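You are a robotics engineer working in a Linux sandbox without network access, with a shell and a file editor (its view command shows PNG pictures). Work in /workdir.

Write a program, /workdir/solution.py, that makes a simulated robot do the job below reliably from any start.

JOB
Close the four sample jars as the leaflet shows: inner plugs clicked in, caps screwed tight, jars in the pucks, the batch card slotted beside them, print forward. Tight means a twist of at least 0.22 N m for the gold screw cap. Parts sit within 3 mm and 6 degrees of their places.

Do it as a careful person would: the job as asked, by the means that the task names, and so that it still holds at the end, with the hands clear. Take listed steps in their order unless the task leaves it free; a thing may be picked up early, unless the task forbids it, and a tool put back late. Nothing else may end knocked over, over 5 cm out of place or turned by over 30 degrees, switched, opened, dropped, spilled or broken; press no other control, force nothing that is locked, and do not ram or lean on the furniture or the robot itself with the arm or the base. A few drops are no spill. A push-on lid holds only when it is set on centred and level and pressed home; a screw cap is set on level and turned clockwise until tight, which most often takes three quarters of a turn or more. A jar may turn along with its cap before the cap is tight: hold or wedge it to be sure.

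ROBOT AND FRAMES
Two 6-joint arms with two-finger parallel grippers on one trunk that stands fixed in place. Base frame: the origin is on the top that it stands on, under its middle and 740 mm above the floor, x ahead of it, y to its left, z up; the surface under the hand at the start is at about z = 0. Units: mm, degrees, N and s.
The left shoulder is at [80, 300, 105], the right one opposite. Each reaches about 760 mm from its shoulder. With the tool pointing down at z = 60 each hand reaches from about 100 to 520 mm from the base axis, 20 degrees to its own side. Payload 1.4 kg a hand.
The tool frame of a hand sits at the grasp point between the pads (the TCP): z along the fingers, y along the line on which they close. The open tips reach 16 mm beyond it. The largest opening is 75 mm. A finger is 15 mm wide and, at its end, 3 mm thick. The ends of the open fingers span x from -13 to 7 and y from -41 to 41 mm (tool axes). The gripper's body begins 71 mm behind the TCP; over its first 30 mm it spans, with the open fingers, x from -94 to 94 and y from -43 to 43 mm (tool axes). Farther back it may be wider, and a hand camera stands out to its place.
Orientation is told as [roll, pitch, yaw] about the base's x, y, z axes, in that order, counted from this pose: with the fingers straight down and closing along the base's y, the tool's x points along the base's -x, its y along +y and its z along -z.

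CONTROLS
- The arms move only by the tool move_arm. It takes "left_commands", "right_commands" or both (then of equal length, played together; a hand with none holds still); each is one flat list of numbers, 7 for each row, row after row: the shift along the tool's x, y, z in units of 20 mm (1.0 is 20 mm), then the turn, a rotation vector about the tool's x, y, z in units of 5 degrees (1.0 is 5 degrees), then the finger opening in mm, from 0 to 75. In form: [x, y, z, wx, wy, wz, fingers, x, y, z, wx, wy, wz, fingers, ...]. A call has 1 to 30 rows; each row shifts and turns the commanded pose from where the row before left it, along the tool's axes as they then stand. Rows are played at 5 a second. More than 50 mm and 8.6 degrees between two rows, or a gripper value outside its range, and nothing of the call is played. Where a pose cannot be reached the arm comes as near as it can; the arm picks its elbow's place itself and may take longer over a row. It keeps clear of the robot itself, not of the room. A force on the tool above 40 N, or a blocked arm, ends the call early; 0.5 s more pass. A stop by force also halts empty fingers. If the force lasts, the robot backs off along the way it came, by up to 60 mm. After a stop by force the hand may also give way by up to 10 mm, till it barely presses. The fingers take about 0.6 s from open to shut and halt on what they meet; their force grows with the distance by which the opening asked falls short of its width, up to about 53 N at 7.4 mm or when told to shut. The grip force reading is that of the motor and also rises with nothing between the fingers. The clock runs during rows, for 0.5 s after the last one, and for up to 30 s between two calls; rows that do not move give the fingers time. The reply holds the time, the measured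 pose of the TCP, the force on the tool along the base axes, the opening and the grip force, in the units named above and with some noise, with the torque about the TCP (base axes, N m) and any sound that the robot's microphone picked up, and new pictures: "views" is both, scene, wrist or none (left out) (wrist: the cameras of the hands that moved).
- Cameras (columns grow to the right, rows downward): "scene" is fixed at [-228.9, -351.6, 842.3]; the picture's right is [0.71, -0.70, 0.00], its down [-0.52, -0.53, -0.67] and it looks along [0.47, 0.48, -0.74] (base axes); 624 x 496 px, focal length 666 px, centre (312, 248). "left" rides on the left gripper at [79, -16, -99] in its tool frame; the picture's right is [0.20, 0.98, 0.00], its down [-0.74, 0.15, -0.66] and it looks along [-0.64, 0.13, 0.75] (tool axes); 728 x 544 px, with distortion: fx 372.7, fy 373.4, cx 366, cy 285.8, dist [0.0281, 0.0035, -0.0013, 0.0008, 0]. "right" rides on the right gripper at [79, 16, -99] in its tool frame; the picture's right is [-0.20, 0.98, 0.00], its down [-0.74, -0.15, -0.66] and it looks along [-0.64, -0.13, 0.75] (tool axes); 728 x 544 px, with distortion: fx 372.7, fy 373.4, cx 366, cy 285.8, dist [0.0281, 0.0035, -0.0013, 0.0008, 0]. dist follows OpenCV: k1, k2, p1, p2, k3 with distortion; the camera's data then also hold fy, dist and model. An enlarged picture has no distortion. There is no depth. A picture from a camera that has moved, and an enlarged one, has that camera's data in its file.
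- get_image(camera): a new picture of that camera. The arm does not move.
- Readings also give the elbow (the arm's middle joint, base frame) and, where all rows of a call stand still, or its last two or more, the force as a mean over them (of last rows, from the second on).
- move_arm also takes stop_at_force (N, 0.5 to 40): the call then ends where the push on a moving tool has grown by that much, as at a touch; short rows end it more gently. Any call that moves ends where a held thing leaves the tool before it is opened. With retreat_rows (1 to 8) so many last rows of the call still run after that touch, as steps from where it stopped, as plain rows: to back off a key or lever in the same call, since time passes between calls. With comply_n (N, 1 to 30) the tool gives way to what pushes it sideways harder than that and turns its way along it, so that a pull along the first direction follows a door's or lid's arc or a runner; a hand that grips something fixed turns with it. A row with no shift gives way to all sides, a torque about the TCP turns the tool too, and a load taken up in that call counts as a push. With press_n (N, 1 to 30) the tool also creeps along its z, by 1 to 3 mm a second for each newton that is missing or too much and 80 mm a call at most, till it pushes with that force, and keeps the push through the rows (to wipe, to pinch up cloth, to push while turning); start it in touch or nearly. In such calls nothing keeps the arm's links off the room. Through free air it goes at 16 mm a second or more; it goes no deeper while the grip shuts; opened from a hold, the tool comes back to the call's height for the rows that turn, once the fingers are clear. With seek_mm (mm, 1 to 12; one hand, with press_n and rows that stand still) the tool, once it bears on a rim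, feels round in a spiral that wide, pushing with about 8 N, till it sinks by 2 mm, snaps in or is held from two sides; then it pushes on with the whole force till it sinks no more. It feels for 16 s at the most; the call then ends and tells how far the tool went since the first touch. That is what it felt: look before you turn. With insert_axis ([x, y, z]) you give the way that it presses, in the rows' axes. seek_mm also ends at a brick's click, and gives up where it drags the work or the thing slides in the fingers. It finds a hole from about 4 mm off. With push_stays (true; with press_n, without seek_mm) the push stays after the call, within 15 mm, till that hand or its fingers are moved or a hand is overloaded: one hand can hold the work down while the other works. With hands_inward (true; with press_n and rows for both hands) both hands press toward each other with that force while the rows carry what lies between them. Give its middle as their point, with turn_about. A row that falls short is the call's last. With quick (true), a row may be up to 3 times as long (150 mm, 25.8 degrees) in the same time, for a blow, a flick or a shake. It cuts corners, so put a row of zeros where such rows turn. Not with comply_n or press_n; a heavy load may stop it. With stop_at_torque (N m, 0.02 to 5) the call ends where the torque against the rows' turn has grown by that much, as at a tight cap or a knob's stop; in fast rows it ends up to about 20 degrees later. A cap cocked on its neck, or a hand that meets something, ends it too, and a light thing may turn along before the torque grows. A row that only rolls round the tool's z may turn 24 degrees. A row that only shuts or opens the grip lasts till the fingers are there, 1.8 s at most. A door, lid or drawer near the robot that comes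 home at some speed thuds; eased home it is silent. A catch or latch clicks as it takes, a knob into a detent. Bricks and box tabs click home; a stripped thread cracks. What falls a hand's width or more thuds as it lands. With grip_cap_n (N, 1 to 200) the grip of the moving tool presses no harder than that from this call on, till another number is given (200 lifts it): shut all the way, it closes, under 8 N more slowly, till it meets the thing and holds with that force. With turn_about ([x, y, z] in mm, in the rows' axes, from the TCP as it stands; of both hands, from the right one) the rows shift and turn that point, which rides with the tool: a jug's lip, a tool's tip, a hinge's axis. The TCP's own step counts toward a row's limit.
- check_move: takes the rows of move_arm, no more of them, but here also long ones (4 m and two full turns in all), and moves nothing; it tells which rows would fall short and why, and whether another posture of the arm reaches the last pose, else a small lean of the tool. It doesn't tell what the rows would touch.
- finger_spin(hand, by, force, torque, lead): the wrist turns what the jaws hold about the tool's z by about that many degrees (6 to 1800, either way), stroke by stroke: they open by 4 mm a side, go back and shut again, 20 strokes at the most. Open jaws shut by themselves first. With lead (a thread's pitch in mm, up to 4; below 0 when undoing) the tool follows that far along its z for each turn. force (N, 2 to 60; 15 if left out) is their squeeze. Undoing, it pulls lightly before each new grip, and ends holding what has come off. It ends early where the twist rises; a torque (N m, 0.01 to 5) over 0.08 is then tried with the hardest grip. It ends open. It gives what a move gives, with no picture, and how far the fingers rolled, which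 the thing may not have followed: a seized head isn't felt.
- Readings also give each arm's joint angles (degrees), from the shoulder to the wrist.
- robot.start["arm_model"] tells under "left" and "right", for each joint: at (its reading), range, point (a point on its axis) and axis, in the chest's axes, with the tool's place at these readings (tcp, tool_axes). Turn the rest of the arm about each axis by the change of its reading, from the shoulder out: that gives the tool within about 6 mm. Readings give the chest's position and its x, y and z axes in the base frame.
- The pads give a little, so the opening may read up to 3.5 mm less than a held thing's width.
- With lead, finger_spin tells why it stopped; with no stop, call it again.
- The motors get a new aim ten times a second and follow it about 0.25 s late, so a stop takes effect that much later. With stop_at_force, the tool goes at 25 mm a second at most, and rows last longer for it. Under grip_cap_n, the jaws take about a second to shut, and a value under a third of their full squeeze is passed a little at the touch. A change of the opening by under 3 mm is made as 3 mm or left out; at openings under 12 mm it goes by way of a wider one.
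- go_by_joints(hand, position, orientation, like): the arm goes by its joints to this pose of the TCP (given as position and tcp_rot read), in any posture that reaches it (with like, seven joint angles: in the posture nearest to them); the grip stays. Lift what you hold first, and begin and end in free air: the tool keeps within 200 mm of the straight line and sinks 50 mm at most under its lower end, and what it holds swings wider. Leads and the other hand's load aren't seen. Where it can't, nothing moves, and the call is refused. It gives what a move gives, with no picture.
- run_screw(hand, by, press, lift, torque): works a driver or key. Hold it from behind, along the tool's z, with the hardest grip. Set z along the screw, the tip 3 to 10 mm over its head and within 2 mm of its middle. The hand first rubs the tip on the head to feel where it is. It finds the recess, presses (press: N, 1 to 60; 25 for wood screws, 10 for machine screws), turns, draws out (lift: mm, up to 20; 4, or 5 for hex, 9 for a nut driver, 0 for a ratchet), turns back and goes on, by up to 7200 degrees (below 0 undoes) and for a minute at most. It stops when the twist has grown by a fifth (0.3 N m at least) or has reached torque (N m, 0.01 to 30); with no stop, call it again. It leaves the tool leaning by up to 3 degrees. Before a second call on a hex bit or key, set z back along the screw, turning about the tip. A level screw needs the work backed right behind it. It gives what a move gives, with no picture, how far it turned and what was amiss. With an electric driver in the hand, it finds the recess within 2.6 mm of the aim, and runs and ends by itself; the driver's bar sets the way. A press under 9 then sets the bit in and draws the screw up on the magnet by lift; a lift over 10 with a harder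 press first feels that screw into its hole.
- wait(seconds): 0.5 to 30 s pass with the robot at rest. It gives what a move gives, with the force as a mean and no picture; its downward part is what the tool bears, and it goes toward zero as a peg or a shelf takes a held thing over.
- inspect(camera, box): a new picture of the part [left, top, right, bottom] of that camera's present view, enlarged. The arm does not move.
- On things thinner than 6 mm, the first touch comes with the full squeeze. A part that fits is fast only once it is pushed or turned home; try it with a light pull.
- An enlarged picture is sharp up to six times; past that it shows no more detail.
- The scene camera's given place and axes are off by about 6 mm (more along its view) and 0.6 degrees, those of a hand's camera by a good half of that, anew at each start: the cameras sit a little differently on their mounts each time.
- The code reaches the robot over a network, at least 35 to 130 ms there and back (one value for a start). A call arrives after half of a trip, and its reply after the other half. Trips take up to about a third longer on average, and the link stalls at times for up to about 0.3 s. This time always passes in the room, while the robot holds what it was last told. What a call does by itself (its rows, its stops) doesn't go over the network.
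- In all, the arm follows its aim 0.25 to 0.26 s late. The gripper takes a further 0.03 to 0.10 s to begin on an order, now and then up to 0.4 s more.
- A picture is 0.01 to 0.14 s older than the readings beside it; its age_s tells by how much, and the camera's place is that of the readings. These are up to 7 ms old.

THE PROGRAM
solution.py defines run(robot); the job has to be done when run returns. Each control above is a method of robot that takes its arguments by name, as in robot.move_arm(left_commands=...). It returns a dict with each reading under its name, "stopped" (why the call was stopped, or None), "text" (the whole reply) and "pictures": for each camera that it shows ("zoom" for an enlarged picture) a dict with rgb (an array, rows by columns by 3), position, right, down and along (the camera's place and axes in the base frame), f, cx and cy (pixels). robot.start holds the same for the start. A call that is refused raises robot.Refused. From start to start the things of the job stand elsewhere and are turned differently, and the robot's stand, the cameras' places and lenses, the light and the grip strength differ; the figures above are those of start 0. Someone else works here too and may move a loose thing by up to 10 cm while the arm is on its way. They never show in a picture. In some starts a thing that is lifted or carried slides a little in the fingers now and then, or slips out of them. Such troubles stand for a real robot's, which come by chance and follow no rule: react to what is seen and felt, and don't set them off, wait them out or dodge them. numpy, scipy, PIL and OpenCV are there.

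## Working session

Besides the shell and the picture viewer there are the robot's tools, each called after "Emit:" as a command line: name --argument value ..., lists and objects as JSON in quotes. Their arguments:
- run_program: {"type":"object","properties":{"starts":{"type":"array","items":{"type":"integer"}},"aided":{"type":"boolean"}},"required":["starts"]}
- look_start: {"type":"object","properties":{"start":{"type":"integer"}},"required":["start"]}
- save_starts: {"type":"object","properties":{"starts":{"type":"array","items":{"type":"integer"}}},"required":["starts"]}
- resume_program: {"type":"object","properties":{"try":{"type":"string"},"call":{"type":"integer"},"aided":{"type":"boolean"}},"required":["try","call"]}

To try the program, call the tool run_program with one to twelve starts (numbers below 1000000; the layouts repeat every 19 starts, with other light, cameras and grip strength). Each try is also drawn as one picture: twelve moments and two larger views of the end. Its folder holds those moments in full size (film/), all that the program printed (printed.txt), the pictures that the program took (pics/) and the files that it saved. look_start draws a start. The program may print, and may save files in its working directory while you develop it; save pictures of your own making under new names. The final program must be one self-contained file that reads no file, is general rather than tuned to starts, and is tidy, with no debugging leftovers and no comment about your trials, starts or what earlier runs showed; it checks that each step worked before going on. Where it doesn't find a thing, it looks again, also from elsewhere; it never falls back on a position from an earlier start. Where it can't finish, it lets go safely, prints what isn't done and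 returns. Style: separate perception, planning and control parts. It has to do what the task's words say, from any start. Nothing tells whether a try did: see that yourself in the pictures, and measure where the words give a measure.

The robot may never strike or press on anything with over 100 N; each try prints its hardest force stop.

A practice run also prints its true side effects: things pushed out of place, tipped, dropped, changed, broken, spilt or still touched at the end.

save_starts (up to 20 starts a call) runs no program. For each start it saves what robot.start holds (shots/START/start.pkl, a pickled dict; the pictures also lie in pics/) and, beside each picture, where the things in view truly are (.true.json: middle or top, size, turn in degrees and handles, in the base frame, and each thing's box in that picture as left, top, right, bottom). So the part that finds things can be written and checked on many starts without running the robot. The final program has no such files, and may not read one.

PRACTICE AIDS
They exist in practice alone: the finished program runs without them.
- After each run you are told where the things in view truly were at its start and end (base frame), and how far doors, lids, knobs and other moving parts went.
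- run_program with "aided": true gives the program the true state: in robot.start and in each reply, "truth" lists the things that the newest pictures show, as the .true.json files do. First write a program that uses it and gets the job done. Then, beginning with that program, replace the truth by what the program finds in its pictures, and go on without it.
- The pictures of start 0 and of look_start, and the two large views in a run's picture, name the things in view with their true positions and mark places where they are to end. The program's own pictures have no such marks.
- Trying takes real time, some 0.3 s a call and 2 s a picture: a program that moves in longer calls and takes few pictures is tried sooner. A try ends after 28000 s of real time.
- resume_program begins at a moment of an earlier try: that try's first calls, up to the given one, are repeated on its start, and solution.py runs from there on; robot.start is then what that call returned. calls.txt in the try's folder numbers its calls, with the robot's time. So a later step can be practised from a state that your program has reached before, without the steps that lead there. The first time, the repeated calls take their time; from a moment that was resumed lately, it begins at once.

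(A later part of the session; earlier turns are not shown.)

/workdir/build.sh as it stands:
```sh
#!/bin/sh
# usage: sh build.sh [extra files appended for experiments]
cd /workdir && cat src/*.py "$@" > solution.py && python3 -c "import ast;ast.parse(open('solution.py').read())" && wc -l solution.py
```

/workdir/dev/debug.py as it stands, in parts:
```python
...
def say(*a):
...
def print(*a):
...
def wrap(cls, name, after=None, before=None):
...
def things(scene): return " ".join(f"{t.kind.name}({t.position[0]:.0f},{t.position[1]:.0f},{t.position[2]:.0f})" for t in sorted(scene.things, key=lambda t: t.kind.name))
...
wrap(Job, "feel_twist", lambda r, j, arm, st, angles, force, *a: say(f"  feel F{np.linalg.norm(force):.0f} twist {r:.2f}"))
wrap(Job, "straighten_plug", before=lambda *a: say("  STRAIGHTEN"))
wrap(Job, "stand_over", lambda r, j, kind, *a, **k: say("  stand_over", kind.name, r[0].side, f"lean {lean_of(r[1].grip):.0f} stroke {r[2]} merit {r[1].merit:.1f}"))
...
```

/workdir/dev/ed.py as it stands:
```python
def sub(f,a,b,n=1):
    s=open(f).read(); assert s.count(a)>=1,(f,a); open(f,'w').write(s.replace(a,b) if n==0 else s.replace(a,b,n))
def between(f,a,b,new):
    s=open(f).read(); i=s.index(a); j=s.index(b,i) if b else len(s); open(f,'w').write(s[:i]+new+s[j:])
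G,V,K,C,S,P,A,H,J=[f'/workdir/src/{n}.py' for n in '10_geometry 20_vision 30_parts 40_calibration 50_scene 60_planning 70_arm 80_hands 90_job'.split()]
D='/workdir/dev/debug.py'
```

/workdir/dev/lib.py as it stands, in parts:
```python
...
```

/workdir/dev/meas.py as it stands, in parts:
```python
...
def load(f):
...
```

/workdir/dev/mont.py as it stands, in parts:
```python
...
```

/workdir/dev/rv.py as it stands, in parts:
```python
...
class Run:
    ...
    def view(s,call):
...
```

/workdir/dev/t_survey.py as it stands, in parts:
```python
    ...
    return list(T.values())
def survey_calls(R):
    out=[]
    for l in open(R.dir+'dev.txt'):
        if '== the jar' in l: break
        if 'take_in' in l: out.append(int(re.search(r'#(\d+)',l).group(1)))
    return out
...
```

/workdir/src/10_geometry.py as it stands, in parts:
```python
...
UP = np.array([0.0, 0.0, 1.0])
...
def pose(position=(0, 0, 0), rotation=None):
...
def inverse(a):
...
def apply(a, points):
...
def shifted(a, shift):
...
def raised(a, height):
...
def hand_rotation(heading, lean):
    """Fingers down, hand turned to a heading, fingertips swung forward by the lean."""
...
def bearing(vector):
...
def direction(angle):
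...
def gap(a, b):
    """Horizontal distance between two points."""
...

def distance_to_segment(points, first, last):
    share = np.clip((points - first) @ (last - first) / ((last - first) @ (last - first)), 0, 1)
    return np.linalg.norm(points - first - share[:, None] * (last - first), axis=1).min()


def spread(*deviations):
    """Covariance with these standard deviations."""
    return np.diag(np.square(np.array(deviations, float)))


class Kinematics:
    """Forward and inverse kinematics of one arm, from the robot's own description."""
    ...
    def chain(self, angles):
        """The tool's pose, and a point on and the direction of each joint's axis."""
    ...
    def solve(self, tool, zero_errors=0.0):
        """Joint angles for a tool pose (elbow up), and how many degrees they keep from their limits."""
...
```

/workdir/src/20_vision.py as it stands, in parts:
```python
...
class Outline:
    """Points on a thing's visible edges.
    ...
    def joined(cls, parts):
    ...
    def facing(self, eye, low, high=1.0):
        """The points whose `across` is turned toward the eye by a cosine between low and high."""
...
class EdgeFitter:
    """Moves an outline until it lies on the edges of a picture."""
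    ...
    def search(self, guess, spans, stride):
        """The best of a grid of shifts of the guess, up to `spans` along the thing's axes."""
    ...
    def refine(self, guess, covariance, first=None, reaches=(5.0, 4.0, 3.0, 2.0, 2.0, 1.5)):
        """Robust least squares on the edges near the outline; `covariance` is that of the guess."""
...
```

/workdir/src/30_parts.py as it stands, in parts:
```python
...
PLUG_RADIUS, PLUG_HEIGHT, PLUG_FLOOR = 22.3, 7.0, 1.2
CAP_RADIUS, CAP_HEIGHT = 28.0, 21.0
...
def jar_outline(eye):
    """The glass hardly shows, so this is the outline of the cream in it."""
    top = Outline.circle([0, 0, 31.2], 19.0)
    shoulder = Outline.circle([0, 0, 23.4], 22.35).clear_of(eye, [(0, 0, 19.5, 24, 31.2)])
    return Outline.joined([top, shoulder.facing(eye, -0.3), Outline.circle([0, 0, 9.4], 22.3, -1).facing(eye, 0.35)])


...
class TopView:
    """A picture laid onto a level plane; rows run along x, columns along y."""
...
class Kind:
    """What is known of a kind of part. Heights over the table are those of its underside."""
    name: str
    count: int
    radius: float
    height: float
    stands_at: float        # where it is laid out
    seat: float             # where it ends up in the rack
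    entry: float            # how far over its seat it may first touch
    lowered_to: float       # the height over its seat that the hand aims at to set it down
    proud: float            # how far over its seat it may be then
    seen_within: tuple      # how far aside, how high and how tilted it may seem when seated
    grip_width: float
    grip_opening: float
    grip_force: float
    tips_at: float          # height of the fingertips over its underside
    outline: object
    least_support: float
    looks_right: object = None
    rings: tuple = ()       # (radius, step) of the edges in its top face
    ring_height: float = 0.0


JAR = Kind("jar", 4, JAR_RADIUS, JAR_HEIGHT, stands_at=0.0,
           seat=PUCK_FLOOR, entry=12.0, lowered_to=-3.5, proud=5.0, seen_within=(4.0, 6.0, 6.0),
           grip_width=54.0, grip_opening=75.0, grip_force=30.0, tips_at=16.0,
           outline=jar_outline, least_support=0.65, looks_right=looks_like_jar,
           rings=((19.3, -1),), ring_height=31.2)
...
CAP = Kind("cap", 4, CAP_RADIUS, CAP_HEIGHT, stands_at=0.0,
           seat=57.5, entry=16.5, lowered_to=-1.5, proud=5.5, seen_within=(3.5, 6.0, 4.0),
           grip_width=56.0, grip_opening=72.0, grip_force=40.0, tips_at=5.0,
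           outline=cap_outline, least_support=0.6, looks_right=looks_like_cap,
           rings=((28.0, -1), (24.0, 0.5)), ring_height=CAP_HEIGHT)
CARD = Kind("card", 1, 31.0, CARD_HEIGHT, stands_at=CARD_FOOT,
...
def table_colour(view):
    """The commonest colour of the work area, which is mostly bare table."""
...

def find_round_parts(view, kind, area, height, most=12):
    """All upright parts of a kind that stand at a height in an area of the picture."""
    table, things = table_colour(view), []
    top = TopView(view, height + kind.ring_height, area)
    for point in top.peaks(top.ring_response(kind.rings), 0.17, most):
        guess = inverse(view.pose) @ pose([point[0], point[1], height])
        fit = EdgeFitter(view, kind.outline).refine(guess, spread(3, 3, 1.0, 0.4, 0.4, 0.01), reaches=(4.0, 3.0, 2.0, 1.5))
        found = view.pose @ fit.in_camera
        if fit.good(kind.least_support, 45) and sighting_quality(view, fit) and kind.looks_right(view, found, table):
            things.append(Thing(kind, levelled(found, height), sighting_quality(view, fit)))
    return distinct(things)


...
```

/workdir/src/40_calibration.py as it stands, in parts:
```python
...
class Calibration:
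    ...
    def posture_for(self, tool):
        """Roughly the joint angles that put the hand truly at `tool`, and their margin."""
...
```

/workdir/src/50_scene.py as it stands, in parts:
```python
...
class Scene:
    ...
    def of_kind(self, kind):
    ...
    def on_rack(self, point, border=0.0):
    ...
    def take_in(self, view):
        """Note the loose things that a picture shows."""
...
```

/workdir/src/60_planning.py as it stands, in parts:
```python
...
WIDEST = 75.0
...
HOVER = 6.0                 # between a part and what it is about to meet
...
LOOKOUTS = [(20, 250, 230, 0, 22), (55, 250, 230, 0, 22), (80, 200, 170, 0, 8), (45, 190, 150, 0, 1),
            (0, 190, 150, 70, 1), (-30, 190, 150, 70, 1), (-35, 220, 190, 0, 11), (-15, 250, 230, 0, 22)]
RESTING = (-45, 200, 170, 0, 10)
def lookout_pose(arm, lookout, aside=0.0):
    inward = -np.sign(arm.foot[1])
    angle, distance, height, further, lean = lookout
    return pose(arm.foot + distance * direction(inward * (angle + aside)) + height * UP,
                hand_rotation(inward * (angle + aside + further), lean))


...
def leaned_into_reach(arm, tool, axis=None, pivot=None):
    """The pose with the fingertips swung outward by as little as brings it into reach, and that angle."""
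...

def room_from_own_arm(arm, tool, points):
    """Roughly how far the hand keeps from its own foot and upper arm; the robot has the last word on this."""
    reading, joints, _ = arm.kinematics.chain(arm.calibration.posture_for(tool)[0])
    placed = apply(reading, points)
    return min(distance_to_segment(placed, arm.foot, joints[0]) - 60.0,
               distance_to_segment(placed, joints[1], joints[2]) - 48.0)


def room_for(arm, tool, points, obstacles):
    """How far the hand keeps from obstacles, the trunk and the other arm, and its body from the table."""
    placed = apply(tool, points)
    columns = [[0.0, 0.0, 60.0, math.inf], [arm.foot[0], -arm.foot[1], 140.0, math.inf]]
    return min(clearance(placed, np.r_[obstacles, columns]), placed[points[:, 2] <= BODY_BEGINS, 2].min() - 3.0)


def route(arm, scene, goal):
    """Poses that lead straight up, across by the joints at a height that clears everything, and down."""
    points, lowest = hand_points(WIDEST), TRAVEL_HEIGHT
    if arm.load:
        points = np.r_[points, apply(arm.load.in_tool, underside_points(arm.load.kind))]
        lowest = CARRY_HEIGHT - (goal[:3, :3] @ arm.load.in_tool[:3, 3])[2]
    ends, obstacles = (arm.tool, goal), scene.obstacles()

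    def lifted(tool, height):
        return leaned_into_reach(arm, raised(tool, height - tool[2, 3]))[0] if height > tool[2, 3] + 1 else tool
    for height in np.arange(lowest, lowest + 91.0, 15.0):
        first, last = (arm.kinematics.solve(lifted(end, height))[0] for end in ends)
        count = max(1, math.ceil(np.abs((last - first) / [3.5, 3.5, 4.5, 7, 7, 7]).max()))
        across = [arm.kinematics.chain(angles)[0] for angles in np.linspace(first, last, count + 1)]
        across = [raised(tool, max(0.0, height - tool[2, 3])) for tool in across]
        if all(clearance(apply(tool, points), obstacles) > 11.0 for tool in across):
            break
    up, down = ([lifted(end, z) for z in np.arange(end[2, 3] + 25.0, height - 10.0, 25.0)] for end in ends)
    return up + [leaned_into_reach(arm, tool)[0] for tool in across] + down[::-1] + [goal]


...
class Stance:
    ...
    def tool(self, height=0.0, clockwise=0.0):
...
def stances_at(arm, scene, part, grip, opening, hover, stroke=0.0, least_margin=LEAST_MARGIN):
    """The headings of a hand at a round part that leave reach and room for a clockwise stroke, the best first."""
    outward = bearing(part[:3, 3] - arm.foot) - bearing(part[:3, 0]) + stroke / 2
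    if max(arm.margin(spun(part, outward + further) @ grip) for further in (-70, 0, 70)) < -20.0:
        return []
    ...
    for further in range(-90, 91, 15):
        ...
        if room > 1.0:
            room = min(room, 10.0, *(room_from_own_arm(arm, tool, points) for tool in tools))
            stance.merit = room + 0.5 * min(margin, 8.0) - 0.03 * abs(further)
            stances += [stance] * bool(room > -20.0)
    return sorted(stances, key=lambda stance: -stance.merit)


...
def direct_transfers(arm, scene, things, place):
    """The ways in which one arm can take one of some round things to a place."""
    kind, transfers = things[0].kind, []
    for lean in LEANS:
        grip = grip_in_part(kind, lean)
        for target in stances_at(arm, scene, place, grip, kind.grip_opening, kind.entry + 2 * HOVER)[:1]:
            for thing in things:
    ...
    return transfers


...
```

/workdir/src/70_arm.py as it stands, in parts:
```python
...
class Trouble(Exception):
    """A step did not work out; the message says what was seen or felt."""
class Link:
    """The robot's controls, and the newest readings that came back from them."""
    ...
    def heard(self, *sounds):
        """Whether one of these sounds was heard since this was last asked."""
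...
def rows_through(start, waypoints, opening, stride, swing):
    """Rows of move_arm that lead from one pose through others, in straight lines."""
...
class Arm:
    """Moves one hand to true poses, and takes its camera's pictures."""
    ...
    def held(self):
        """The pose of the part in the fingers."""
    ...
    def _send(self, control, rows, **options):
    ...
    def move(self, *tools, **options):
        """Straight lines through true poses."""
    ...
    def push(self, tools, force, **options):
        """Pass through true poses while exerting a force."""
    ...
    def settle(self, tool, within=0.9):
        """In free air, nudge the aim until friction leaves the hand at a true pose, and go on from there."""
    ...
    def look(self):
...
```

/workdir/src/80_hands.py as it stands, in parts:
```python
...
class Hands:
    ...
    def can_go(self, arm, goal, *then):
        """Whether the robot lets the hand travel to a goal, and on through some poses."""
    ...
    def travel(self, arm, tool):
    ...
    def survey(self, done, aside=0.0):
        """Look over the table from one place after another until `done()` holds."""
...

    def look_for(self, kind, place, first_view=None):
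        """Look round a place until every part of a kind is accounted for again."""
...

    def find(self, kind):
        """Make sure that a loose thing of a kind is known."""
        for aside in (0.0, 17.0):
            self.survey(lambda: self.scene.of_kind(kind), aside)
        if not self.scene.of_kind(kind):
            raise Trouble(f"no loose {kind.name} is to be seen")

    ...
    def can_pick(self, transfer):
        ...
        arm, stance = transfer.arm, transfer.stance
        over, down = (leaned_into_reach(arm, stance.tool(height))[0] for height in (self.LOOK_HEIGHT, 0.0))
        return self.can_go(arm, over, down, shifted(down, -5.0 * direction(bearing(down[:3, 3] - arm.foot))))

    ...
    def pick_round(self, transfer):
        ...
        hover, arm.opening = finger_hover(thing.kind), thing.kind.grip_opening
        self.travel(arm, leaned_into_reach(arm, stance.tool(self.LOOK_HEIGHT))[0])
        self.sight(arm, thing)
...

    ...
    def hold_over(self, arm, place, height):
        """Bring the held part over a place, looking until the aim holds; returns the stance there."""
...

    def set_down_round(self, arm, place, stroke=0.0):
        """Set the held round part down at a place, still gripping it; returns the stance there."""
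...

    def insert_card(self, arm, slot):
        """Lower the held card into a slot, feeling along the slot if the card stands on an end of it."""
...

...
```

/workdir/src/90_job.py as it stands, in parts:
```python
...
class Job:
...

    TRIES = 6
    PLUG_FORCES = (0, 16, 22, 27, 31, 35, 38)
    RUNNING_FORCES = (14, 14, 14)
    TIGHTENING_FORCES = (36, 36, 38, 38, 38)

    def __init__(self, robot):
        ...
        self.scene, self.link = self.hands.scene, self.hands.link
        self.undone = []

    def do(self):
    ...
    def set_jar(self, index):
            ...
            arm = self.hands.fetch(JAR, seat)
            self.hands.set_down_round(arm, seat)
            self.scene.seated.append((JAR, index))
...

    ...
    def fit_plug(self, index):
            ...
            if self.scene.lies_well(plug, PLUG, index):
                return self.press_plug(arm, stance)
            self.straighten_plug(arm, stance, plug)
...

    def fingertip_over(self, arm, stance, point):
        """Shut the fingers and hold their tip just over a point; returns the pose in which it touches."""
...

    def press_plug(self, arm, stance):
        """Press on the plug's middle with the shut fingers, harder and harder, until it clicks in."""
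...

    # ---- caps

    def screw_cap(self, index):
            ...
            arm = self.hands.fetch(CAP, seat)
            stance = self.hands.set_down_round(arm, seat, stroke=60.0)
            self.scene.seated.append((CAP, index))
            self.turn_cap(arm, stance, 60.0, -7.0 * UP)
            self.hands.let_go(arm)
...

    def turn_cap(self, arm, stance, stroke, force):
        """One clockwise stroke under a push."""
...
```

```bash
cd /workdir/dev; python3 - <<'E'
from ed import *
sub(K,'''        guess = inverse(view.pose) @ pose([point[0], point[1], height])
        fit = EdgeFitter(view, kind.outline).refine(guess, spread(3, 3, 1.0, 0.4, 0.4, 0.01), reaches=(4.0, 3.0, 2.0, 1.5))
''','''        guess = fitter.search(inverse(view.pose) @ pose([point[0], point[1], height]), (18, 18, 0), 1.5)
        fit = fitter.refine(guess, spread(3, 3, 1.0, 0.4, 0.4, 0.01), reaches=(4.0, 3.0, 2.0, 1.5))
''')
sub(K,'''    table, things = table_colour(view), []
    top = TopView(view, height + kind.ring_height, area)''','''    table, fitter, things = table_colour(view), EdgeFitter(view, kind.outline), []
    top = TopView(view, height + kind.ring_height, area)''')
sub(K,"height, most=12):","height, most=16):")
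E
python3 t_survey.py jpc 026_start6 026_start8 026_start16 026_start21 024_start8 024_start2
```

```text
026_start6 16
  jar  | 0:72 3:74 4:75 5:71 6:73 | 4:75 5:72 | 3:74 4:74 9:60  FALSE  0.39s
  plug 6:74 7:70 | 5:69 6:78 7:74 | 6:74 7:72 | 5:76 6:77 7:75  FALSE  0.61s
  cap 4:68 9:43 (10) | 1:76 2:69 3:77 (9) 10:51 11:64 | 2:73 3:78 5:54 9:47 (10) | 0:59 1:66 2:59 3:63 4:52 8:49 9:49 10:46 11:51  FALSE  0.28s
026_start8 14
  jar 2:67 3:63 4:64 9:70 10:71 11:73 | 2:73 3:72 5:70 9:68 10:70 | 2:63 3:67 10:74 11:76 | 1:62 2:72 9:67 10:72 11:75 13:70  FALSE  0.40s
  plug 4:85 5:83 | 4:83 5:79 | 4:84 5:82 | 3:81 4:83 5:80  FALSE  0.56s
  cap 1:54 2:52 10:83 12:70 | 13:78 | 1:53 2:55 10:68 11:79 12:55 13:60 | 11:75 12:72 13:74  FALSE  0.28s
026_start16 13
  jar 2:75 3:74 5:69 9:68 10:70 | 1:69 2:71 3:72 4:69 9:69 | 1:68 2:68 3:73 9:73 10:73 | 0:67 1:64 3:64 8:69 9:71 10:69 11:72 12:69  FALSE  0.42s
  plug 3:82 4:83 5:80 | 3:83 4:81 5:78 9:69 | 3:79 4:83 | 3:82 4:81 9:68  FALSE  0.77s
  cap 1:51 2:60 3:51 11:72 12:56 | 12:75 | 8:62 11:54 12:68  FALSE 8:310,-202/79 11:311,-202/70 12:306,-205/48 0.36s
026_start21 14
  jar 2:73 3:72 5:69 9:69 10:71 | 0:67 1:68 2:70 3:70 4:68 8:71 9:69 11:72 12:65 | 1:70 2:70 3:73 9:70 10:73 11:75 | 1:65 9:73 10:73 11:74 12:73 13:68  FALSE  0.41s
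  plug 3:83 4:83 5:80 | 2:80 3:82 4:81 5:77 9:69 | 3:81 4:82 | 2:66 3:81 4:80 9:68  FALSE  0.53s
  cap 1:54 2:54 10:78 11:75 12:68 | 13:68 | 11:70 (12) | 1:50 2:55 3:48 11:71 12:55 13:66  FALSE  0.22s
024_start8 14
  jar 2:73 3:66 4:69 9:70 10:71 11:73 | 2:71 3:74 5:70 9:69 10:69 | 2:64 3:68 10:74 11:76 | 1:65 2:70 9:69 10:73 11:75 13:70  FALSE  0.26s
  plug 4:85 5:83 | 4:83 5:81 | 4:84 5:82 | 3:82 4:83 5:80  FALSE  0.54s
  cap 1:53 2:51 10:83 12:72 | 13:79 | 1:52 2:55 10:70 11:80 12:60 13:55 | 11:75 12:72 13:73  FALSE  0.23s
024_start2 14
  jar 2:75 3:74 5:69 9:68 10:69 | 0:63 1:68 2:71 3:72 4:69 8:69 9:68 11:71 | 1:70 2:67 3:73 9:69 10:73 11:74 | 1:66 9:70 10:71 11:72 13:67  FALSE  0.29s
  plug 3:82 4:83 5:80 | 2:80 3:82 4:81 5:78 9:68 10:67 | 3:81 4:83 | 3:81 4:81 9:65  FALSE  0.47s
  cap 1:56 2:55 10:76 11:76 12:70 | 13:66 | 1:57 8:78 11:77 (12) | 1:51 2:52 3:49 11:71 12:56 13:60  FALSE  0.21s
```

```bash
cd /workdir/dev; cat cover.py | head -40; cat plot.py; python3 - <<'E'
from ed import *
sub(K,"return Outline.joined([top, shoulder.facing(eye, -0.3), Outline","return Outline.joined([top, shoulder, Outline")
E
python3 t_survey.py j 026_start6 026_start8 026_start16 026_start21 024_start8 024_start2;  python3 t_jar.py 026_start6 21 | head -4
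```

```text
exec(open('dev/lib.py').read())
st=pickle.load(open('shots/0/start.pkl','rb'))
K={h:Kinematics(st,h) for h in('left','right')}
S=[(20,250,230,0,22),(55,250,230,0,22),(80,200,170,0,8),(45,190,150,0,1),(0,190,150,70,1),(-30,190,150,70,1),(-35,220,190,0,11),(-15,250,230,0,22)]
G=np.stack(np.meshgrid(np.arange(-50,700,2.),np.arange(-600,800,2.),[20.],indexing='ij'),-1)[:,:,0]
cnt=np.zeros(G.shape[:2])
for h in K:
    sg=1 if h=='right' else -1
    v=View(st['pictures'][h]); T=inverse(v.told_pose)@rd(st,h); v.hidden=hand_mask(v,T,75)
    for b,r,z,o,l in S:
        P=pose(K[h].base+r*direction(sg*b)+z*UP,hand_rotation(sg*(b+o),l)); print(h,b,K[h].solve(P)[1])
        v.pose=P@inverse(T); d=G-v.pose[:3,3]
        ok=v.shows(v.project(G))&(np.linalg.norm(d,axis=2)<520)&(-d[...,2]>0.5*np.linalg.norm(d,axis=2))
        cnt+=cv2.erode(ok.astype(np.uint8),cv2.getStructuringElement(cv2.MORPH_ELLIPSE,(25,25)))
im=np.dstack([np.minimum(cnt*80,255)]*3).astype(np.uint8)
for s in range(19):
    for t in json.load(open(f'shots/{s}/pics/000_scene.true.json'))['things']:
        c={'sample jar':(0,255,0),'white inner plug':(0,0,255),'gold screw cap':(255,150,0),'batch card':(255,0,0)}.get(t['name'])
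        if c: cv2.circle(im,(int((t['centre'][1]+600)/2),int((t['centre'][0]+50)/2)),2,c,-1)
for h in K: cv2.circle(im,(int((K[h].base[1]+600)/2),55),255,(255,0,255),1)
Image.fromarray(im[::-1,::-1]).save('v/a.png')
import numpy as np, cv2
def scatter(sets,xl,yl,title='',size=(300,280),ticks=(1,0.5)):
    W,H=size; im=np.full((H,W,3),255,np.uint8)
    X=lambda x:((np.asarray(x)-xl[0])/(xl[1]-xl[0])*W); Y=lambda y:(H-(np.asarray(y)-yl[0])/(yl[1]-yl[0])*H)
    for x in np.arange(np.ceil(xl[0]/ticks[0])*ticks[0],xl[1],ticks[0]): cv2.line(im,(int(X(x)),0),(int(X(x)),H),(120,)*3 if abs(x)<1e-6 else (220,)*3)
    for y in np.arange(np.ceil(yl[0]/ticks[1])*ticks[1],yl[1],ticks[1]): cv2.line(im,(0,int(Y(y))),(W,int(Y(y))),(120,)*3 if abs(y)<1e-6 else (220,)*3)
    for x,y,col in sets:
        for u,v in zip(X(x),Y(y)):
            if abs(u)<1e4 and abs(v)<1e4: cv2.circle(im,(int(u*4),int(v*4)),6,col,-1,cv2.LINE_AA,2)
    cv2.putText(im,title,(3,12),0,.4,(0,0,0)); cv2.rectangle(im,(0,0),(W-1,H-1),(0,0,0)); return im
def grid(ims,cols,path='/workdir/v/a.png'):
    ims=ims+[255+0*ims[0]]*(-len(ims)%cols); cv2.imwrite(path,np.vstack([np.hstack(ims[i:i+cols]) for i in range(0,len(ims),cols)])[...,::-1])
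026_start6 16
  jar 5:56 6:60 | 0:71 3:74 4:76 5:72 6:73 7:65 | 4:73 5:71 | 3:73 4:73 9:60  FALSE  0.36s
026_start8 14
  jar 2:66 3:64 4:65 9:71 10:71 11:73 | 1:70 2:72 3:72 5:70 9:68 10:70 | 2:63 3:67 10:74 11:76 | 1:63 2:71 9:69 10:72 11:75 13:70  FALSE  0.26s
026_start16 13
  jar 2:74 3:74 5:69 9:68 10:70 | 1:69 2:71 3:71 4:70 9:69 | 1:68 2:67 3:73 9:72 10:73 | 0:67 1:64 3:66 8:69 9:71 10:69 11:72 12:69  FALSE  0.29s
026_start21 14
  jar 2:71 3:72 5:69 9:69 10:72 | 0:67 1:68 2:69 3:70 4:68 8:70 9:69 11:72 12:65 | 1:70 2:69 3:73 9:71 10:74 11:75 | 1:66 9:72 10:72 11:74 12:73 13:68  FALSE  0.27s
024_start8 14
  jar 2:72 3:68 4:69 9:70 10:71 11:73 | 2:71 3:73 5:70 9:69 10:69 | 2:64 3:68 10:74 11:76 | 1:65 2:70 9:70 10:73 11:75 13:70  FALSE  0.28s
024_start2 14
  jar 2:75 3:74 5:69 9:68 10:69 | 0:62 1:68 2:70 3:72 4:69 8:69 9:67 11:70 | 1:70 2:68 3:73 9:70 10:74 11:74 | 1:66 9:70 10:72 11:72 13:67  FALSE  0.27s
21
   [169.5 297.9] resp 0.72 -> [168.99 300.53   2.25] sup 0.42/61 q 0.35 looks True w 0.24 b 1.94 p10 0.93
   [205.5 434.4] resp 0.70 -> [204.54 434.1    1.08] sup 0.67/88 q 0.56 looks True w 0.25 b 2.10 p10 0.95
   [334.5 335.4] resp 0.61 -> [333.94 335.23   0.14] sup 0.38/54 q 0.30 looks True w 0.23 b 1.94 p10 0.80
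```

```bash
cd /workdir; python3 dev/cover.py > /dev/null
```

```text
(no output)
```

View /workdir/v/a.png

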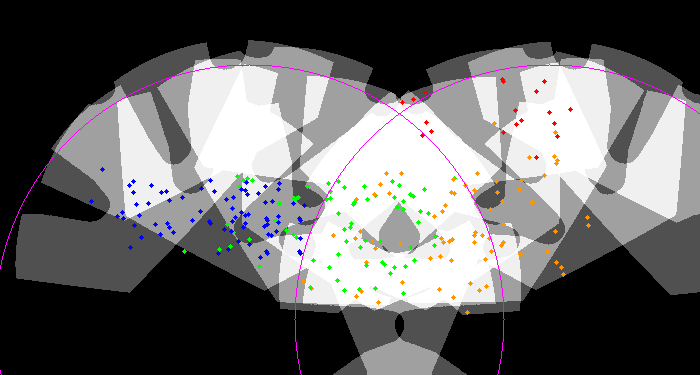

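```bash
cd /workdir; sed -i 's/^S=.*/S=[(20,250,230,0,22),(55,250,230,0,22),(80,200,170,0,8),(45,190,150,0,1),(0,190,150,70,1),(-30,190,150,70,1),(-35,220,190,0,11),(-15,250,230,0,22),(-20,180,160,-70,1),(-75,180,160,70,1)]/' dev/cover.py; python3 dev/cover.py | tail -3
```

```text
right -15 9.177861987632468
right -20 2.685921586671043
right -75 2.6843300812658413
```

View /workdir/v/a.png

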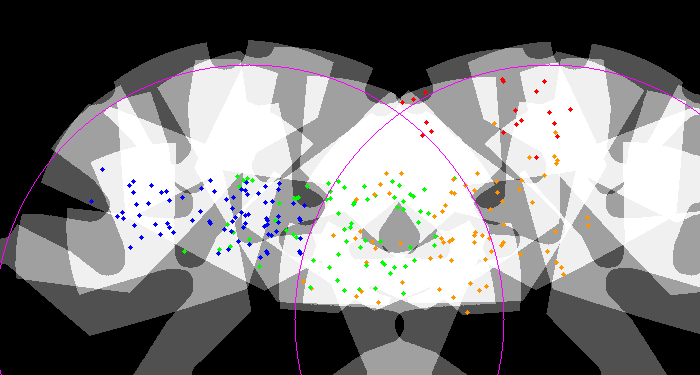

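```bash
cd /workdir; python3 - <<'E'
import sys; sys.path.insert(0,'dev')
from ed import *
sub(P,'''            (0, 190, 150, 70, 1), (-30, 190, 150, 70, 1), (-35, 220, 190, 0, 11), (-15, 250, 230, 0, 22)]''','''            (0, 190, 150, 70, 1), (-30, 190, 150, 70, 1), (-35, 220, 190, 0, 11), (-15, 250, 230, 0, 22),
            (-20, 190, 150, -70, 1), (-75, 190, 150, 70, 1)]''')
sub(P,'''    return pose(arm.foot + distance * direction(inward * (angle + aside)) + height * UP,
                hand_rotation(inward * (angle + aside + further), lean))''','''    tool = pose(arm.foot + distance * direction(inward * (angle + aside)) + height * UP,
                hand_rotation(inward * (angle + aside + further), lean))
    return leaned_into_reach(arm, tool)[0]''')
E
cat > dev/x_foot.py <<'E'


import pickle, re
def run(robot):
    link = Link(robot); arm = Arm(link, "right"); out = []
    radii = np.arange(190.0, 69.0, -5.0)
    for opening, zs in ((72.0, (23, 48, 100)), (62.0, (23,))):
      for z in zs:
        for heading in range(-105, 106, 15):
            for lean in (-40, -30, -20, -10, 0, 10, 20):
                tools = [pose(arm.foot + r * direction(-16.0) + z * UP, hand_rotation(-16.0 + heading, lean)) for r in radii]
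                ok = [t for t in tools if arm.kinematics.solve(t)[1] > 0.5]
                if not ok: continue
                rows = rows_through(arm.aim, ok, opening, 1e3, 180.0)
                try: text = arm._send("check_move", rows)["text"]
                except Trouble as t: text = str(t)
                out.append((opening, z, heading, lean, np.array(ok), text))
    pickle.dump((dict(robot.start, pictures=None), out), open("log.pkl", "wb"))
E
sh build.sh dev/x_foot.py
```

```text
1976 solution.py
```

Emit:
run_program --starts '[8]' --aided true

```text
start 8: the program ran to its end; ended at 39 s after 413 calls; force stops 0; side effects: none; picture: runs/027_start8/film.png
truly, at the start (base frame, mm): sample jar middle [121.0, 81.0, 21.0], turned -60.0 degrees; sample jar middle [240.0, 110.0, 21.0], turned -93.0 degrees; sample jar middle [112.0, -8.0, 21.0], turned -103.0 degrees; sample jar middle [226.0, -71.0, 21.0], turned 3.0 degrees; batch card middle [384.0, -273.0, 47.0], turned -69.0 degrees; white inner plug middle [200.0, 343.0, 24.0], turned -103.0 degrees; gold screw cap middle [75.0, -136.0, 11.0], turned -92.0 degrees; white inner plug middle [185.0, 279.0, 24.0], turned -103.0 degrees; gold screw cap middle [151.0, -327.0, 11.0], turned 88.0 degrees; white inner plug middle [264.0, 329.0, 24.0], turned -103.0 degrees; gold screw cap middle [228.0, -165.0, 11.0], turned -88.0 degrees; white inner plug middle [250.0, 264.0, 24.0], turned -103.0 degrees; gold screw cap middle [237.0, -312.0, 11.0], turned 169.0 degrees; card stand middle [384.0, -273.0, 14.0], turned -69.0 degrees; plug board middle [225.0, 304.0, 10.0], turned -103.0 degrees; leaflet middle [570.0, 114.0, 133.0], turned -82.0 degrees
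truly, at the end (base frame, mm): sample jar middle [121.0, 81.0, 21.0], turned -60.0 degrees; sample jar middle [240.0, 110.0, 21.0], turned -93.0 degrees; sample jar middle [112.0, -8.0, 21.0], turned -103.0 degrees; sample jar middle [226.0, -71.0, 21.0], turned 3.0 degrees; batch card middle [384.0, -273.0, 47.0], turned -69.0 degrees; white inner plug middle [200.0, 343.0, 24.0], turned -103.0 degrees; gold screw cap middle [75.0, -136.0, 11.0], turned -92.0 degrees; white inner plug middle [185.0, 279.0, 24.0], turned -103.0 degrees; gold screw cap middle [151.0, -327.0, 11.0], turned 88.0 degrees; white inner plug middle [264.0, 329.0, 24.0], turned -103.0 degrees; gold screw cap middle [228.0, -165.0, 11.0], turned -88.0 degrees; white inner plug middle [250.0, 264.0, 24.0], turned -103.0 degrees; gold screw cap middle [237.0, -312.0, 11.0], turned 169.0 degrees; card stand middle [384.0, -273.0, 14.0], turned -69.0 degrees; plug board middle [225.0, 304.0, 10.0], turned -103.0 degrees; leaflet middle [570.0, 114.0, 133.0], turned -82.0 degrees
```

```bash
cd /workdir/dev; cat > t_foot.py <<'E'
from lib import *
import re
st,out=pickle.load(open('../runs/027_start8/log.pkl','rb')); K=Kinematics(st,'right'); D=[]
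tab={}
for op,z,h,l,T,text in out:
    r=np.array([gap(t[:3,3],K.base) for t in T]); m=re.search(r'fall short: row (\d+)[^(]*\(row \d+: ([^;]*);',text)
    if m:
        k=int(m.group(1))-1; tab[op,z,h,l]=(f'{r[k-1]:.0f}' if k else 'X')+('b' if 'body' in m.group(2) else 'j')
        if 'body' in m.group(2): D+=[(op,t,0) for t in T[:k]]+[(op,T[k],1)]
    else: tab[op,z,h,l]=f'{r[-1]:.0f}' if 'every row' in text else '?'; D+=[(op,t,0) for t in T]
if __name__=='__main__':
  for op,z in sorted({k[:2] for k in tab}):
    print('opening',op,'z',z); print('     '+''.join(f'{h:6d}' for h in range(-105,106,15)))
    for l in (-40,-30,-20,-10,0,10,20): print(f'{l:4d} '+''.join(f'{tab.get((op,z,h,l),"-"):>6s}' for h in range(-105,106,15)))
E
python3 t_foot.py
```

```text
opening 62.0 z 23
       -105   -90   -75   -60   -45   -30   -15     0    15    30    45    60    75    90   105
 -40   145b  125b  110b   95b   85b   75b   75b   85b   90b   90b   95b  100b   95b  110b  115b
 -30   145b  125b  105b   95b   90b   80b   90b  100b  105b  110b  110b  105b  100b  115b  120b
 -20   145b  125b  110b   95b   90b   80b  100b  120b  125b  125b  120b  100b  110b  120b  125b
 -10   140b  130b  120b  105b   90b   85b  115b  140b  145b  145b  125b  110b  120b  125b  130b
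   0   135b  130b  130b  120b  100b   85b  135b  165b  165b  155b  120b  120b  125b  130b  135b
  10   135b  130b  130b  130b  115b  115b  155b  185b  185b  165b  130b  125b  130b  130b  135b
  20   135b  130b  135b  135b  125b  120b  170b    Xb    Xb  180b  120b  130b  130b  130b  135b
opening 72.0 z 23
       -105   -90   -75   -60   -45   -30   -15     0    15    30    45    60    75    90   105
 -40   145b  125b  110b   95b   85b   75b   75b   85b   90b   90b   95b  100b   95b  110b  115b
 -30   145b  125b  105b   95b   90b   80b   90b  100b  105b  110b  110b  105b  100b  115b  120b
 -20   145b  125b  110b   95b   90b   80b  100b  120b  125b  125b  120b  100b  110b  120b  125b
 -10   140b  130b  120b  105b   90b   85b  115b  140b  145b  145b  125b  110b  120b  125b  130b
   0   135b  130b  130b  120b  100b   85b  135b  165b  165b  155b  120b  120b  125b  130b  135b
  10   135b  130b  130b  130b  115b  115b  155b  185b  185b  165b  130b  125b  130b  130b  135b
  20   135b  130b  135b  135b  125b  120b  170b    Xb    Xb  180b  120b  130b  130b  130b  135b
opening 72.0 z 48
       -105   -90   -75   -60   -45   -30   -15     0    15    30    45    60    75    90   105
 -40   145b  120b  100b   90b   80b   75b   75b   80b   90b   90b   90b   90b  100b  120b  125b
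 -30   145b  125b  110b   95b   80b   75b   75b   95b  100b   95b  100b   95b  110b  120b  130b
 -20   135b  130b  120b  100b   80b   75b   90b  110b  115b  115b  110b  100b  115b  125b  130b
 -10   135b  130b  125b  110b   90b   80b  105b  130b  135b  130b  115b  115b  125b  130b  135b
   0   135b  130b  130b  120b  100b   85b  120b  155b  155b  150b  115b  120b  130b  130b  135b
  10   135b  130b  135b  130b  115b  100b  140b  175b  175b  160b  115b  130b  135b  130b  135b
  20   130b  130b  135b  135b  125b  110b  160b    Xb    Xb  170b  125b  135b  135b  130b  130b
opening 72.0 z 100
       -105   -90   -75   -60   -45   -30   -15     0    15    30    45    60    75    90   105
 -40   125b  115b  105b   105     -     -     -     -     -     -     -   105  105b  120b  125b
 -30   120b  110b  105b  105b  105b   90b   75b   75b   80b   90b  100b  105b  105b  115b  120b
 -20   120b  110b  110b  105b  100b   90b   75b   80b   90b   90b  100b  105b  105b  110b  120b
 -10   120b  110b  110b  105b  100b   85b   75b   90b   95b   90b  100b  105b  110b  110b  120b
   0   120b  115b  110b  110b   95b   85b    70  105b  105b   90b  100b  105b  110b  110b  120b
  10   115b  115b  115b  110b  100b   85b    70  125b  125b   90b  100b  110b  115b  115b  115b
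  20    120  115b  115b  110b  100b   85b    70  160b  160b  130b  100b  115b  115b  115b   120
```

```bash
cd /workdir/dev; cat > t_foot2.py <<'E'
from t_foot import *
from scipy.optimize import least_squares
B=[];OK=[]
for op,z,h,l,T,text in out:
    if op!=72: continue
    m=re.search(r'fall short: row (\d+)[^(]*\(row \d+: ([^;]*);',text)
    if m and 'body' in m.group(2) and int(m.group(1))>1:
        k=int(m.group(1))-1; t=T[k].copy(); t[:3,3]=(T[k][:3,3]+T[k-1][:3,3])/2; B.append((t,z,h,l))
    elif not m: OK.append(T[-1])
def geo(T):
    J=np.array([K.chain(K.solve(t)[0])[1] for t in T]); return np.array(T),J
TB,JB=geo([b[0] for b in B]); TO,JO=geo(OK)
def seg(P,a,b):
    s=np.clip(((P-a[:,None])*(b-a)[:,None]).sum(2)/((b-a)**2).sum(1)[:,None],0,1); return np.linalg.norm(P-a[:,None]-s[...,None]*(b-a)[:,None],axis=2)
def model(x,T,J):
    S=x[2:].reshape(-1,4); P=np.einsum('nij,kj->nki',T[:,:3,:3],S[:,:3])+T[:,None,:3,3]
    foot=np.tile(K.base,(len(T),1))
    return np.c_[seg(P,foot,foot+x[0]*UP)-S[:,3]-x[1],seg(P,J[:,1],J[:,2])-S[:,3]]
def res(x): return np.r_[model(x,TB,JB).min(1),np.minimum(model(x,TO,JO).min(1),0),0.01*(x-x0)]
rng=np.random.default_rng(0)
for n in (2,3,4,5):
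  best=None
  for k in range(25):
    S=np.array([[90,16,-100,60],[0,-40,0,50],[0,40,0,50],[0,-40,-80,60],[0,40,-80,60]],float)[:n]+rng.normal(0,15,(n,4))
    x0=np.r_[90,10,S.ravel()]; r=least_squares(res,x0,loss='soft_l1',f_scale=3)
    if best is None or r.cost<best.cost: best=r
  e=model(best.x,TB,JB); print(n,'rms',e.min(1).std().round(1),'max',np.abs(e.min(1)).max().round(1),best.x[:2],np.bincount(e.argmin(1),minlength=2*n)); print(best.x[2:].reshape(-1,4))
E
python3 t_foot2.py
```

```text
2 rms 5.7 max 24.0 [-0.   31.18] [  0  18  83 196]
[[  82.68   18.96 -144.59   67.89]
 [ -27.73   -0.59  -62.17  111.39]]
3 rms 4.7 max 20.4 [96.03 17.28] [ 4 51 32 96 62 52]
[[  80.83   18.49 -137.2    67.15]
 [ -10.59  -39.64  -48.98   72.58]
 [ -12.29   27.53  -54.29   82.08]]
4 rms 3.5 max 14.8 [126.33   6.03] [ 4 17  5  6 90 29 80 66]
[[  83.34   19.   -140.76   66.14]
 [  -0.52  -38.42    2.58   55.02]
 [ -11.16   30.43  -55.63   80.78]
 [ -10.4   -48.58  -68.47   66.85]]
5 rms 3.2 max 14.6 [127.06   7.06] [ 4 17  0  7 15 83 29 21 65 56]
[[  84.04   18.65 -145.99   67.01]
 [  -0.63  -38.13    1.11   55.07]
 [  -5.13   28.69   -0.82   63.3 ]
 [ -10.4   -48.75  -69.16   66.64]
 [ -11.13   33.4   -59.54   77.66]]
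```

```bash
cd /workdir/dev; cat > t_foot3.py <<'E'
exec(open('t_foot2.py').read().split("def model")[0])
def model(x,T,J):
    S=np.array([[x[0],16,x[1],x[2]],[0,-x[3],0,x[4]],[0,x[3],0,x[4]],[-10,-x[5],x[6],x[7]],[-10,x[5],x[6],x[7]]])
    P=np.einsum('nij,kj->nki',T[:,:3,:3],S[:,:3])+T[:,None,:3,3]
    foot=np.tile(K.base,(len(T),1))
    return np.c_[seg(P,foot,foot+105*UP)-S[:,3]-x[8],seg(P,J[:,1],J[:,2])-S[:,3]]
x0=np.array([83,-141,66,36,60,40,-63,74,0.])
def res(x): return np.r_[model(x,TB,JB).min(1),np.minimum(model(x,TO,JO).min(1),0),0.01*(x-x0)]
r=least_squares(res,x0,loss='soft_l1',f_scale=3); e=model(r.x,TB,JB).min(1); print(r.x,e.std(),e.min(),e.max())
for z in (23,48,100):
    print(z); 
    for l in (-40,-30,-20,-10,0,10,20): print(f'{l:4d} '+''.join(f"{next((f'{v:.0f}' for v,b in zip(e,B) if b[1:]==(z,h,l)),'-'):>5s}" for h in range(-105,106,15)))
E
python3 t_foot3.py
```

```text
[  80.3  -146.49   70.31   37.14   55.16   43.7   -61.24   69.55    7.7 ] 3.7511081713965 -9.860027165934877 17.24111214341048
23
 -40    17   14    9    0   -1   -0   -2    0   -1   -4   -3   -1   -6    2  -10
 -30    15    8    4    0    4   -2   -1   -0   -1    0    1    0   -0   -0   -7
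 -20    12    2    0    0    4   -7   -4    1    1    1    3   -3    0   -2   -5
 -10     7    2    1   -1   -1   -7   -5    1    1    6    3    4    1   -3   -2
   0     3   -1    4    4   -3   -7   -3    4    1    3   -1    4   -1   -1    3
  10     5   -3   -1    5    1    5   -3    0   -1   -0    6    1   -1   -3    5
  20     9   -2    1    4    2    5   -8    -    -   -2   -3   -1   -4   -2    9
48
 -40    10    1   -0   -4   -5   -0    0   -1    1   -1   -3   -5   -0    1   -7
 -30     8    0    1    0   -5   -0   -6    0   -1   -5   -1   -1    1   -4   -6
 -20    -2    1    3   -0   -5   -3   -4    0   -1    0    3   -0   -1   -4   -7
 -10    -2   -2    2   -0   -5   -2   -3    1    1    3    4    4    2   -2   -2
   0    -0   -4    1    1   -6   -6   -3    4    2    8    5    1    1   -4   -0
  10     3   -5    1    3   -2   -4   -2    2    0    6   -2    3    1   -5    3
  20     2   -5   -2    1   -1   -4   -3    -    -    2   -1    1   -2   -5    2
100
 -40    -5   -2   -2    -    -    -    -    -    -    -    -    -   -2    2   -5
 -30    -5   -4   -3   -1    6    1   -1    5    3    1    1   -1   -3   -1   -5
 -20    -1   -3    0   -1    1    1   -1    3    3    1    1   -1   -4   -3   -1
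 -10     3   -1   -1   -2    1   -3   -1    2    0    2    1   -2   -1   -1    3
   0     7    2   -2    3   -3   -2    -    1   -2    0    1   -2   -2   -3    7
  10     3    1    2    3    2   -1    -   -0   -2    1    2    3    2    1    3
  20     -    1    2    2    2    1    -    3    3   11    2    5    2    1    -
```

```bash
cd /workdir; python3 - <<'E'
import sys; sys.path.insert(0,'dev')
from ed import *
between(G,'def distance_to_segment','def spread','''def distances_to_segment(points, first, last):
    share = np.clip((points - first) @ (last - first) / ((last - first) @ (last - first)), 0, 1)
    return np.linalg.norm(points - first - share[:, None] * (last - first), axis=1)


''')
between(P,'def room_from_own_arm','def room_for','''def room_from_own_arm(arm, tool):
    """Roughly how far the hand keeps from its own foot and upper arm; the robot has the last word on this."""
    reading, joints, _ = arm.kinematics.chain(arm.calibration.posture_for(tool)[0])
    balls = np.array([[80, -16 * np.sign(arm.foot[1]), -146, 70],
                      [0, -37, 0, 55], [0, 37, 0, 55], [-10, -44, -61, 70], [-10, 44, -61, 70]])
    centres = apply(reading, balls[:, :3])
    from_foot = distances_to_segment(centres, arm.foot, arm.foot + joints[1, 2] * UP) - 8.0
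    return (np.minimum(from_foot, distances_to_segment(centres, joints[1], joints[2])) - balls[:, 3]).min()


def eased(arm, tool):
    """A pose in free air, leaned and shifted outward by as little as brings it into reach and off the own arm."""
    outward = direction(bearing(tool[:3, 3] - arm.foot))
    for shift in np.arange(0.0, 49.0, 8.0):
        result = leaned_into_reach(arm, shifted(tool, shift * outward))[0]
        if room_from_own_arm(arm, result) > 6.0:
            break
    return result


''')
sub(P,"return leaned_into_reach(arm, raised(tool, height - tool[2, 3]))[0] if height","return eased(arm, raised(tool, height - tool[2, 3])) if height")
sub(P,"return up + [leaned_into_reach(arm, tool)[0] for tool in across] + down[::-1] + [goal]","return up + [eased(arm, tool) for tool in across] + down[::-1] + [goal]")
sub(P,"    return leaned_into_reach(arm, tool)[0]\n\n\ndef viewpoint","    return eased(arm, tool)\n\n\ndef viewpoint")
sub(P,'''            room = min(room, 10.0, *(room_from_own_arm(arm, tool, points) for tool in tools))
            stance.merit = room + 0.5 * min(margin, 8.0) - 0.03 * abs(further)
            stances += [stance] * bool(room > -20.0)''','''            room = min(room, 10.0, *(room_from_own_arm(arm, tool) - 5.0 for tool in tools))
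            stance.merit = room + 0.5 * min(margin, 8.0) - 0.03 * abs(further)
            stances += [stance] * bool(room > -12.0)''')
sub(P,'''    kind, transfers = things[0].kind, []
''','''    kind, transfers = things[0].kind, []
    stroke = kind.first_turn if scene.on_rack(place[:3, 3]) else 0.0
''')
sub(P,"kind.entry + 2 * HOVER)[:1]:","kind.entry + 2 * HOVER, stroke)[:1]:")
sub(K,"    ring_height: float = 0.0\n","    ring_height: float = 0.0\n    first_turn: float = 0.0     # by which the hand that sets it in the rack turns it\n")
sub(K,"rings=((28.0, -1), (24.0, 0.5)), ring_height=CAP_HEIGHT)","rings=((28.0, -1), (24.0, 0.5)), ring_height=CAP_HEIGHT, first_turn=60.0)")
sub(H,'''        over, down = (leaned_into_reach(arm, stance.tool(height))[0] for height in (self.LOOK_HEIGHT, 0.0))
        return self.can_go(arm, over, down, shifted(down, -5.0 * direction(bearing(down[:3, 3] - arm.foot))))''','''        over, down = eased(arm, stance.tool(self.LOOK_HEIGHT)), leaned_into_reach(arm, stance.tool())[0]
        return self.can_go(arm, over, down, shifted(down, -3.0 * direction(bearing(down[:3, 3] - arm.foot))))''')
sub(H,"self.travel(arm, leaned_into_reach(arm, stance.tool(self.LOOK_HEIGHT))[0])","self.travel(arm, eased(arm, stance.tool(self.LOOK_HEIGHT)))")
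between(H,"    def set_down_round","    def insert_card",'''    def set_down_round(self, arm, place):
        """Set the held round part down at a place, still gripping it; returns the stance there."""
        kind, grip = arm.load.kind, inverse(arm.load.in_tool)
        in_rack = self.scene.on_rack(place[:3, 3])
        entry, lowest, stroke = (kind.entry, kind.lowered_to, kind.first_turn) if in_rack else (4.0, -2.0, 0.0)
        stances = stances_at(arm, self.scene, place, grip, kind.grip_opening, entry + HOVER, stroke, least_margin=1.0)
        stance = next((each for each in stances if self.can_go(arm, each.tool(entry + HOVER), each.tool())), None)
        if stance is None:
            raise Trouble(f"the {arm.side} hand cannot set the {kind.name} down as it holds it")
        for _ in range(3):
            stance = self.hold_over(arm, stance.part, entry + HOVER)
            arm.move(stance.tool(entry + 3.5))
            arm.settle(stance.tool(entry + 3.5))
            arm.move(stance.tool(lowest), stride=4.0, rest=1)
            if kind is JAR and arm.held[2, 3] > place[2, 3] + kind.proud:
                self.wiggle_down(arm, stance.tool(lowest))
            if arm.held[2, 3] < place[2, 3] + kind.proud and gap(arm.held[:3, 3], place[:3, 3]) < 2.2:
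                return stance
            arm.move(stance.tool(entry + HOVER), stride=10.0)
        raise Trouble(f"the {kind.name} did not go down into its place")

    def wiggle_down(self, arm, tool):
        """Press lightly and all round, so that what has caught on a rim finds its way in."""
        for angle in range(0, 360, 90):
            arm.push([tool], 3.0 * direction(angle) - 3.0 * UP, stride=3.0)
            if arm.tool[2, 3] < tool[2, 3] + 6.0:
                break
        arm.move(tool, stride=4.0, rest=1)

''')
between(H,"    def survey","    def look_for",'''    def survey(self, done):
        """Look over the table from one place after another until `done()` holds."""
        for aside, arm, lookout in itertools.product((0.0, 17.0), self.arms, LOOKOUTS):
            if not done():
                arm.opening = WIDEST
                self.travel(arm, lookout_pose(arm, lookout, aside))
                self.scene.take_in(self.look(arm))

''')
sub(H,'''        for aside in (0.0, 17.0):
            self.survey(lambda: self.scene.of_kind(kind), aside)
''','''        self.survey(lambda: self.scene.of_kind(kind))
''')
sub(J,"set_down_round(arm, seat, stroke=60.0)","set_down_round(arm, seat)")
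sub(J,"self.turn_cap(arm, stance, 60.0, -7.0 * UP)","self.turn_cap(arm, stance, CAP.first_turn, -7.0 * UP)")
sub(J,"    PLUG_FORCES = (0, 16, 22, 27, 31, 35, 38)\n","    PLUG_FORCES = (34, 38)\n")
sub(J,"        self.undone = []\n","        self.clicked = set()    # the pucks whose plugs were heard to click in\n        self.undone = []\n")
sub(J,"return self.press_plug(arm, stance)","return self.press_plug(arm, stance, index)")
between(J,"    def press_plug","    # ---- caps",'''    def press_plug(self, arm, stance, index):
        """Press firmly on the plug's middle with the shut fingers, and harder if it does not click in."""
        touching = self.fingertip_over(arm, stance, apply(stance.part, PLUG_HEIGHT * UP))
        arm.move(touching, stride=4.0, rest=1)
        for force in self.PLUG_FORCES:
            try:
                arm.push([touching], -force * UP, stride=5.0, rest=1)
            finally:
                if self.link.heard("snap", "click"):
                    self.clicked.add(index)
            if index in self.clicked:
                break
        arm.move(touching, raised(touching, 2 * HOVER), stride=12.0)
        if index not in self.clicked:
            raise Trouble("the plug did not click in")

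''')
sub(D,'wrap(Job, "straighten_plug"','wrap(Hands, "wiggle_down", before=lambda *a: say("  WIGGLE"))\nwrap(Job, "straighten_plug"')
E
cd dev; python3 plan_test.py 2 6 8 16 1 4 10 13
```

```text
2 [0, 0, 0, 0] jL12h0/14 jL12h0/14 jL12h0/14 jR12h0/14 pL12h0/6 pL12h0/6 pL12h75/6 pL26h30/5 cL26h0/14 cR33h-30/13 cR19h-30/13 cR12h-30/0 CARDR10h110/10 6s
6 [0, 0, 0, 0] jL12h0/14 jL12h15/14 jL33h0/14 jL-10h45/13 pL12h-30/8 pL19h75/8 pL12h0/6 pL12h0/6 cL12h0/14 cL12h0/14 cL12h0/14 cL12h30/13 CARDL20h-37/10 7s
8 [0, 0, 0, 0] jL12h0/14 jL12h0/14 jL12h0/14 jR33h90/11 pL12h0/6 pL12h0/6 pL12h-75/7 pL12h30/5 cL12h15/14 cR-20h-45/11> cL12h0/14 cR26h-30/13 cR19h-30/13 CARDR10h106/10 7s
16 [0, 0, 1, 0] jL12h0/14 jL12h0/14 jR12h0/14 jR12h-30/13 pL12h0/6 pL12h0/6 pL12h75/6 pL26h30/5 cL40h-60/8 cR26h0/14 cR12h-30/5 ? CARDR10h82/10 6s
1 [0, 0, 0, 0] jL12h0/14 jL12h0/14 jL12h15/14 jL12h15/14 pL12h15/7 pL12h-75/6 pL12h0/6 pL12h0/6 cL12h0/14 cL12h-15/14 cL12h0/14 cL5h30/13 CARDR40h33/8 7s
4 [0, 0, 0, 0] jL12h0/14 jL12h0/14 jR12h0/14 jR12h-45/13 pL12h-45/7 pL12h75/7 pL12h0/6 pL26h0/6 cL26h0/14 cR33h0/14 cR19h-30/13 cR12h-45/13 CARDR10h113/10 6s
10 [0, 0, 0, 0] jL12h0/14 jL12h0/14 jL12h0/14 jL12h30/13 pL12h15/8 pL19h-90/7 pL12h0/6 pL12h0/6 cL12h0/14 cL12h0/14 cR33h0/14 cR19h-45/13 CARDR10h102/10 6s
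13 [0, 0, 0, 0] jL12h0/14 jL12h0/14 jL12h15/14 jL12h0/14 pL12h15/8 pL12h0/6 pL12h0/6 pL12h0/6 cL12h0/14 cL12h0/14 cR40h-30/13 cR19h-45/13 CARDR10h58/10 7s
```

```bash
cd /workdir
sh build.sh dev/debug.py
```

```text
2085 solution.py
```

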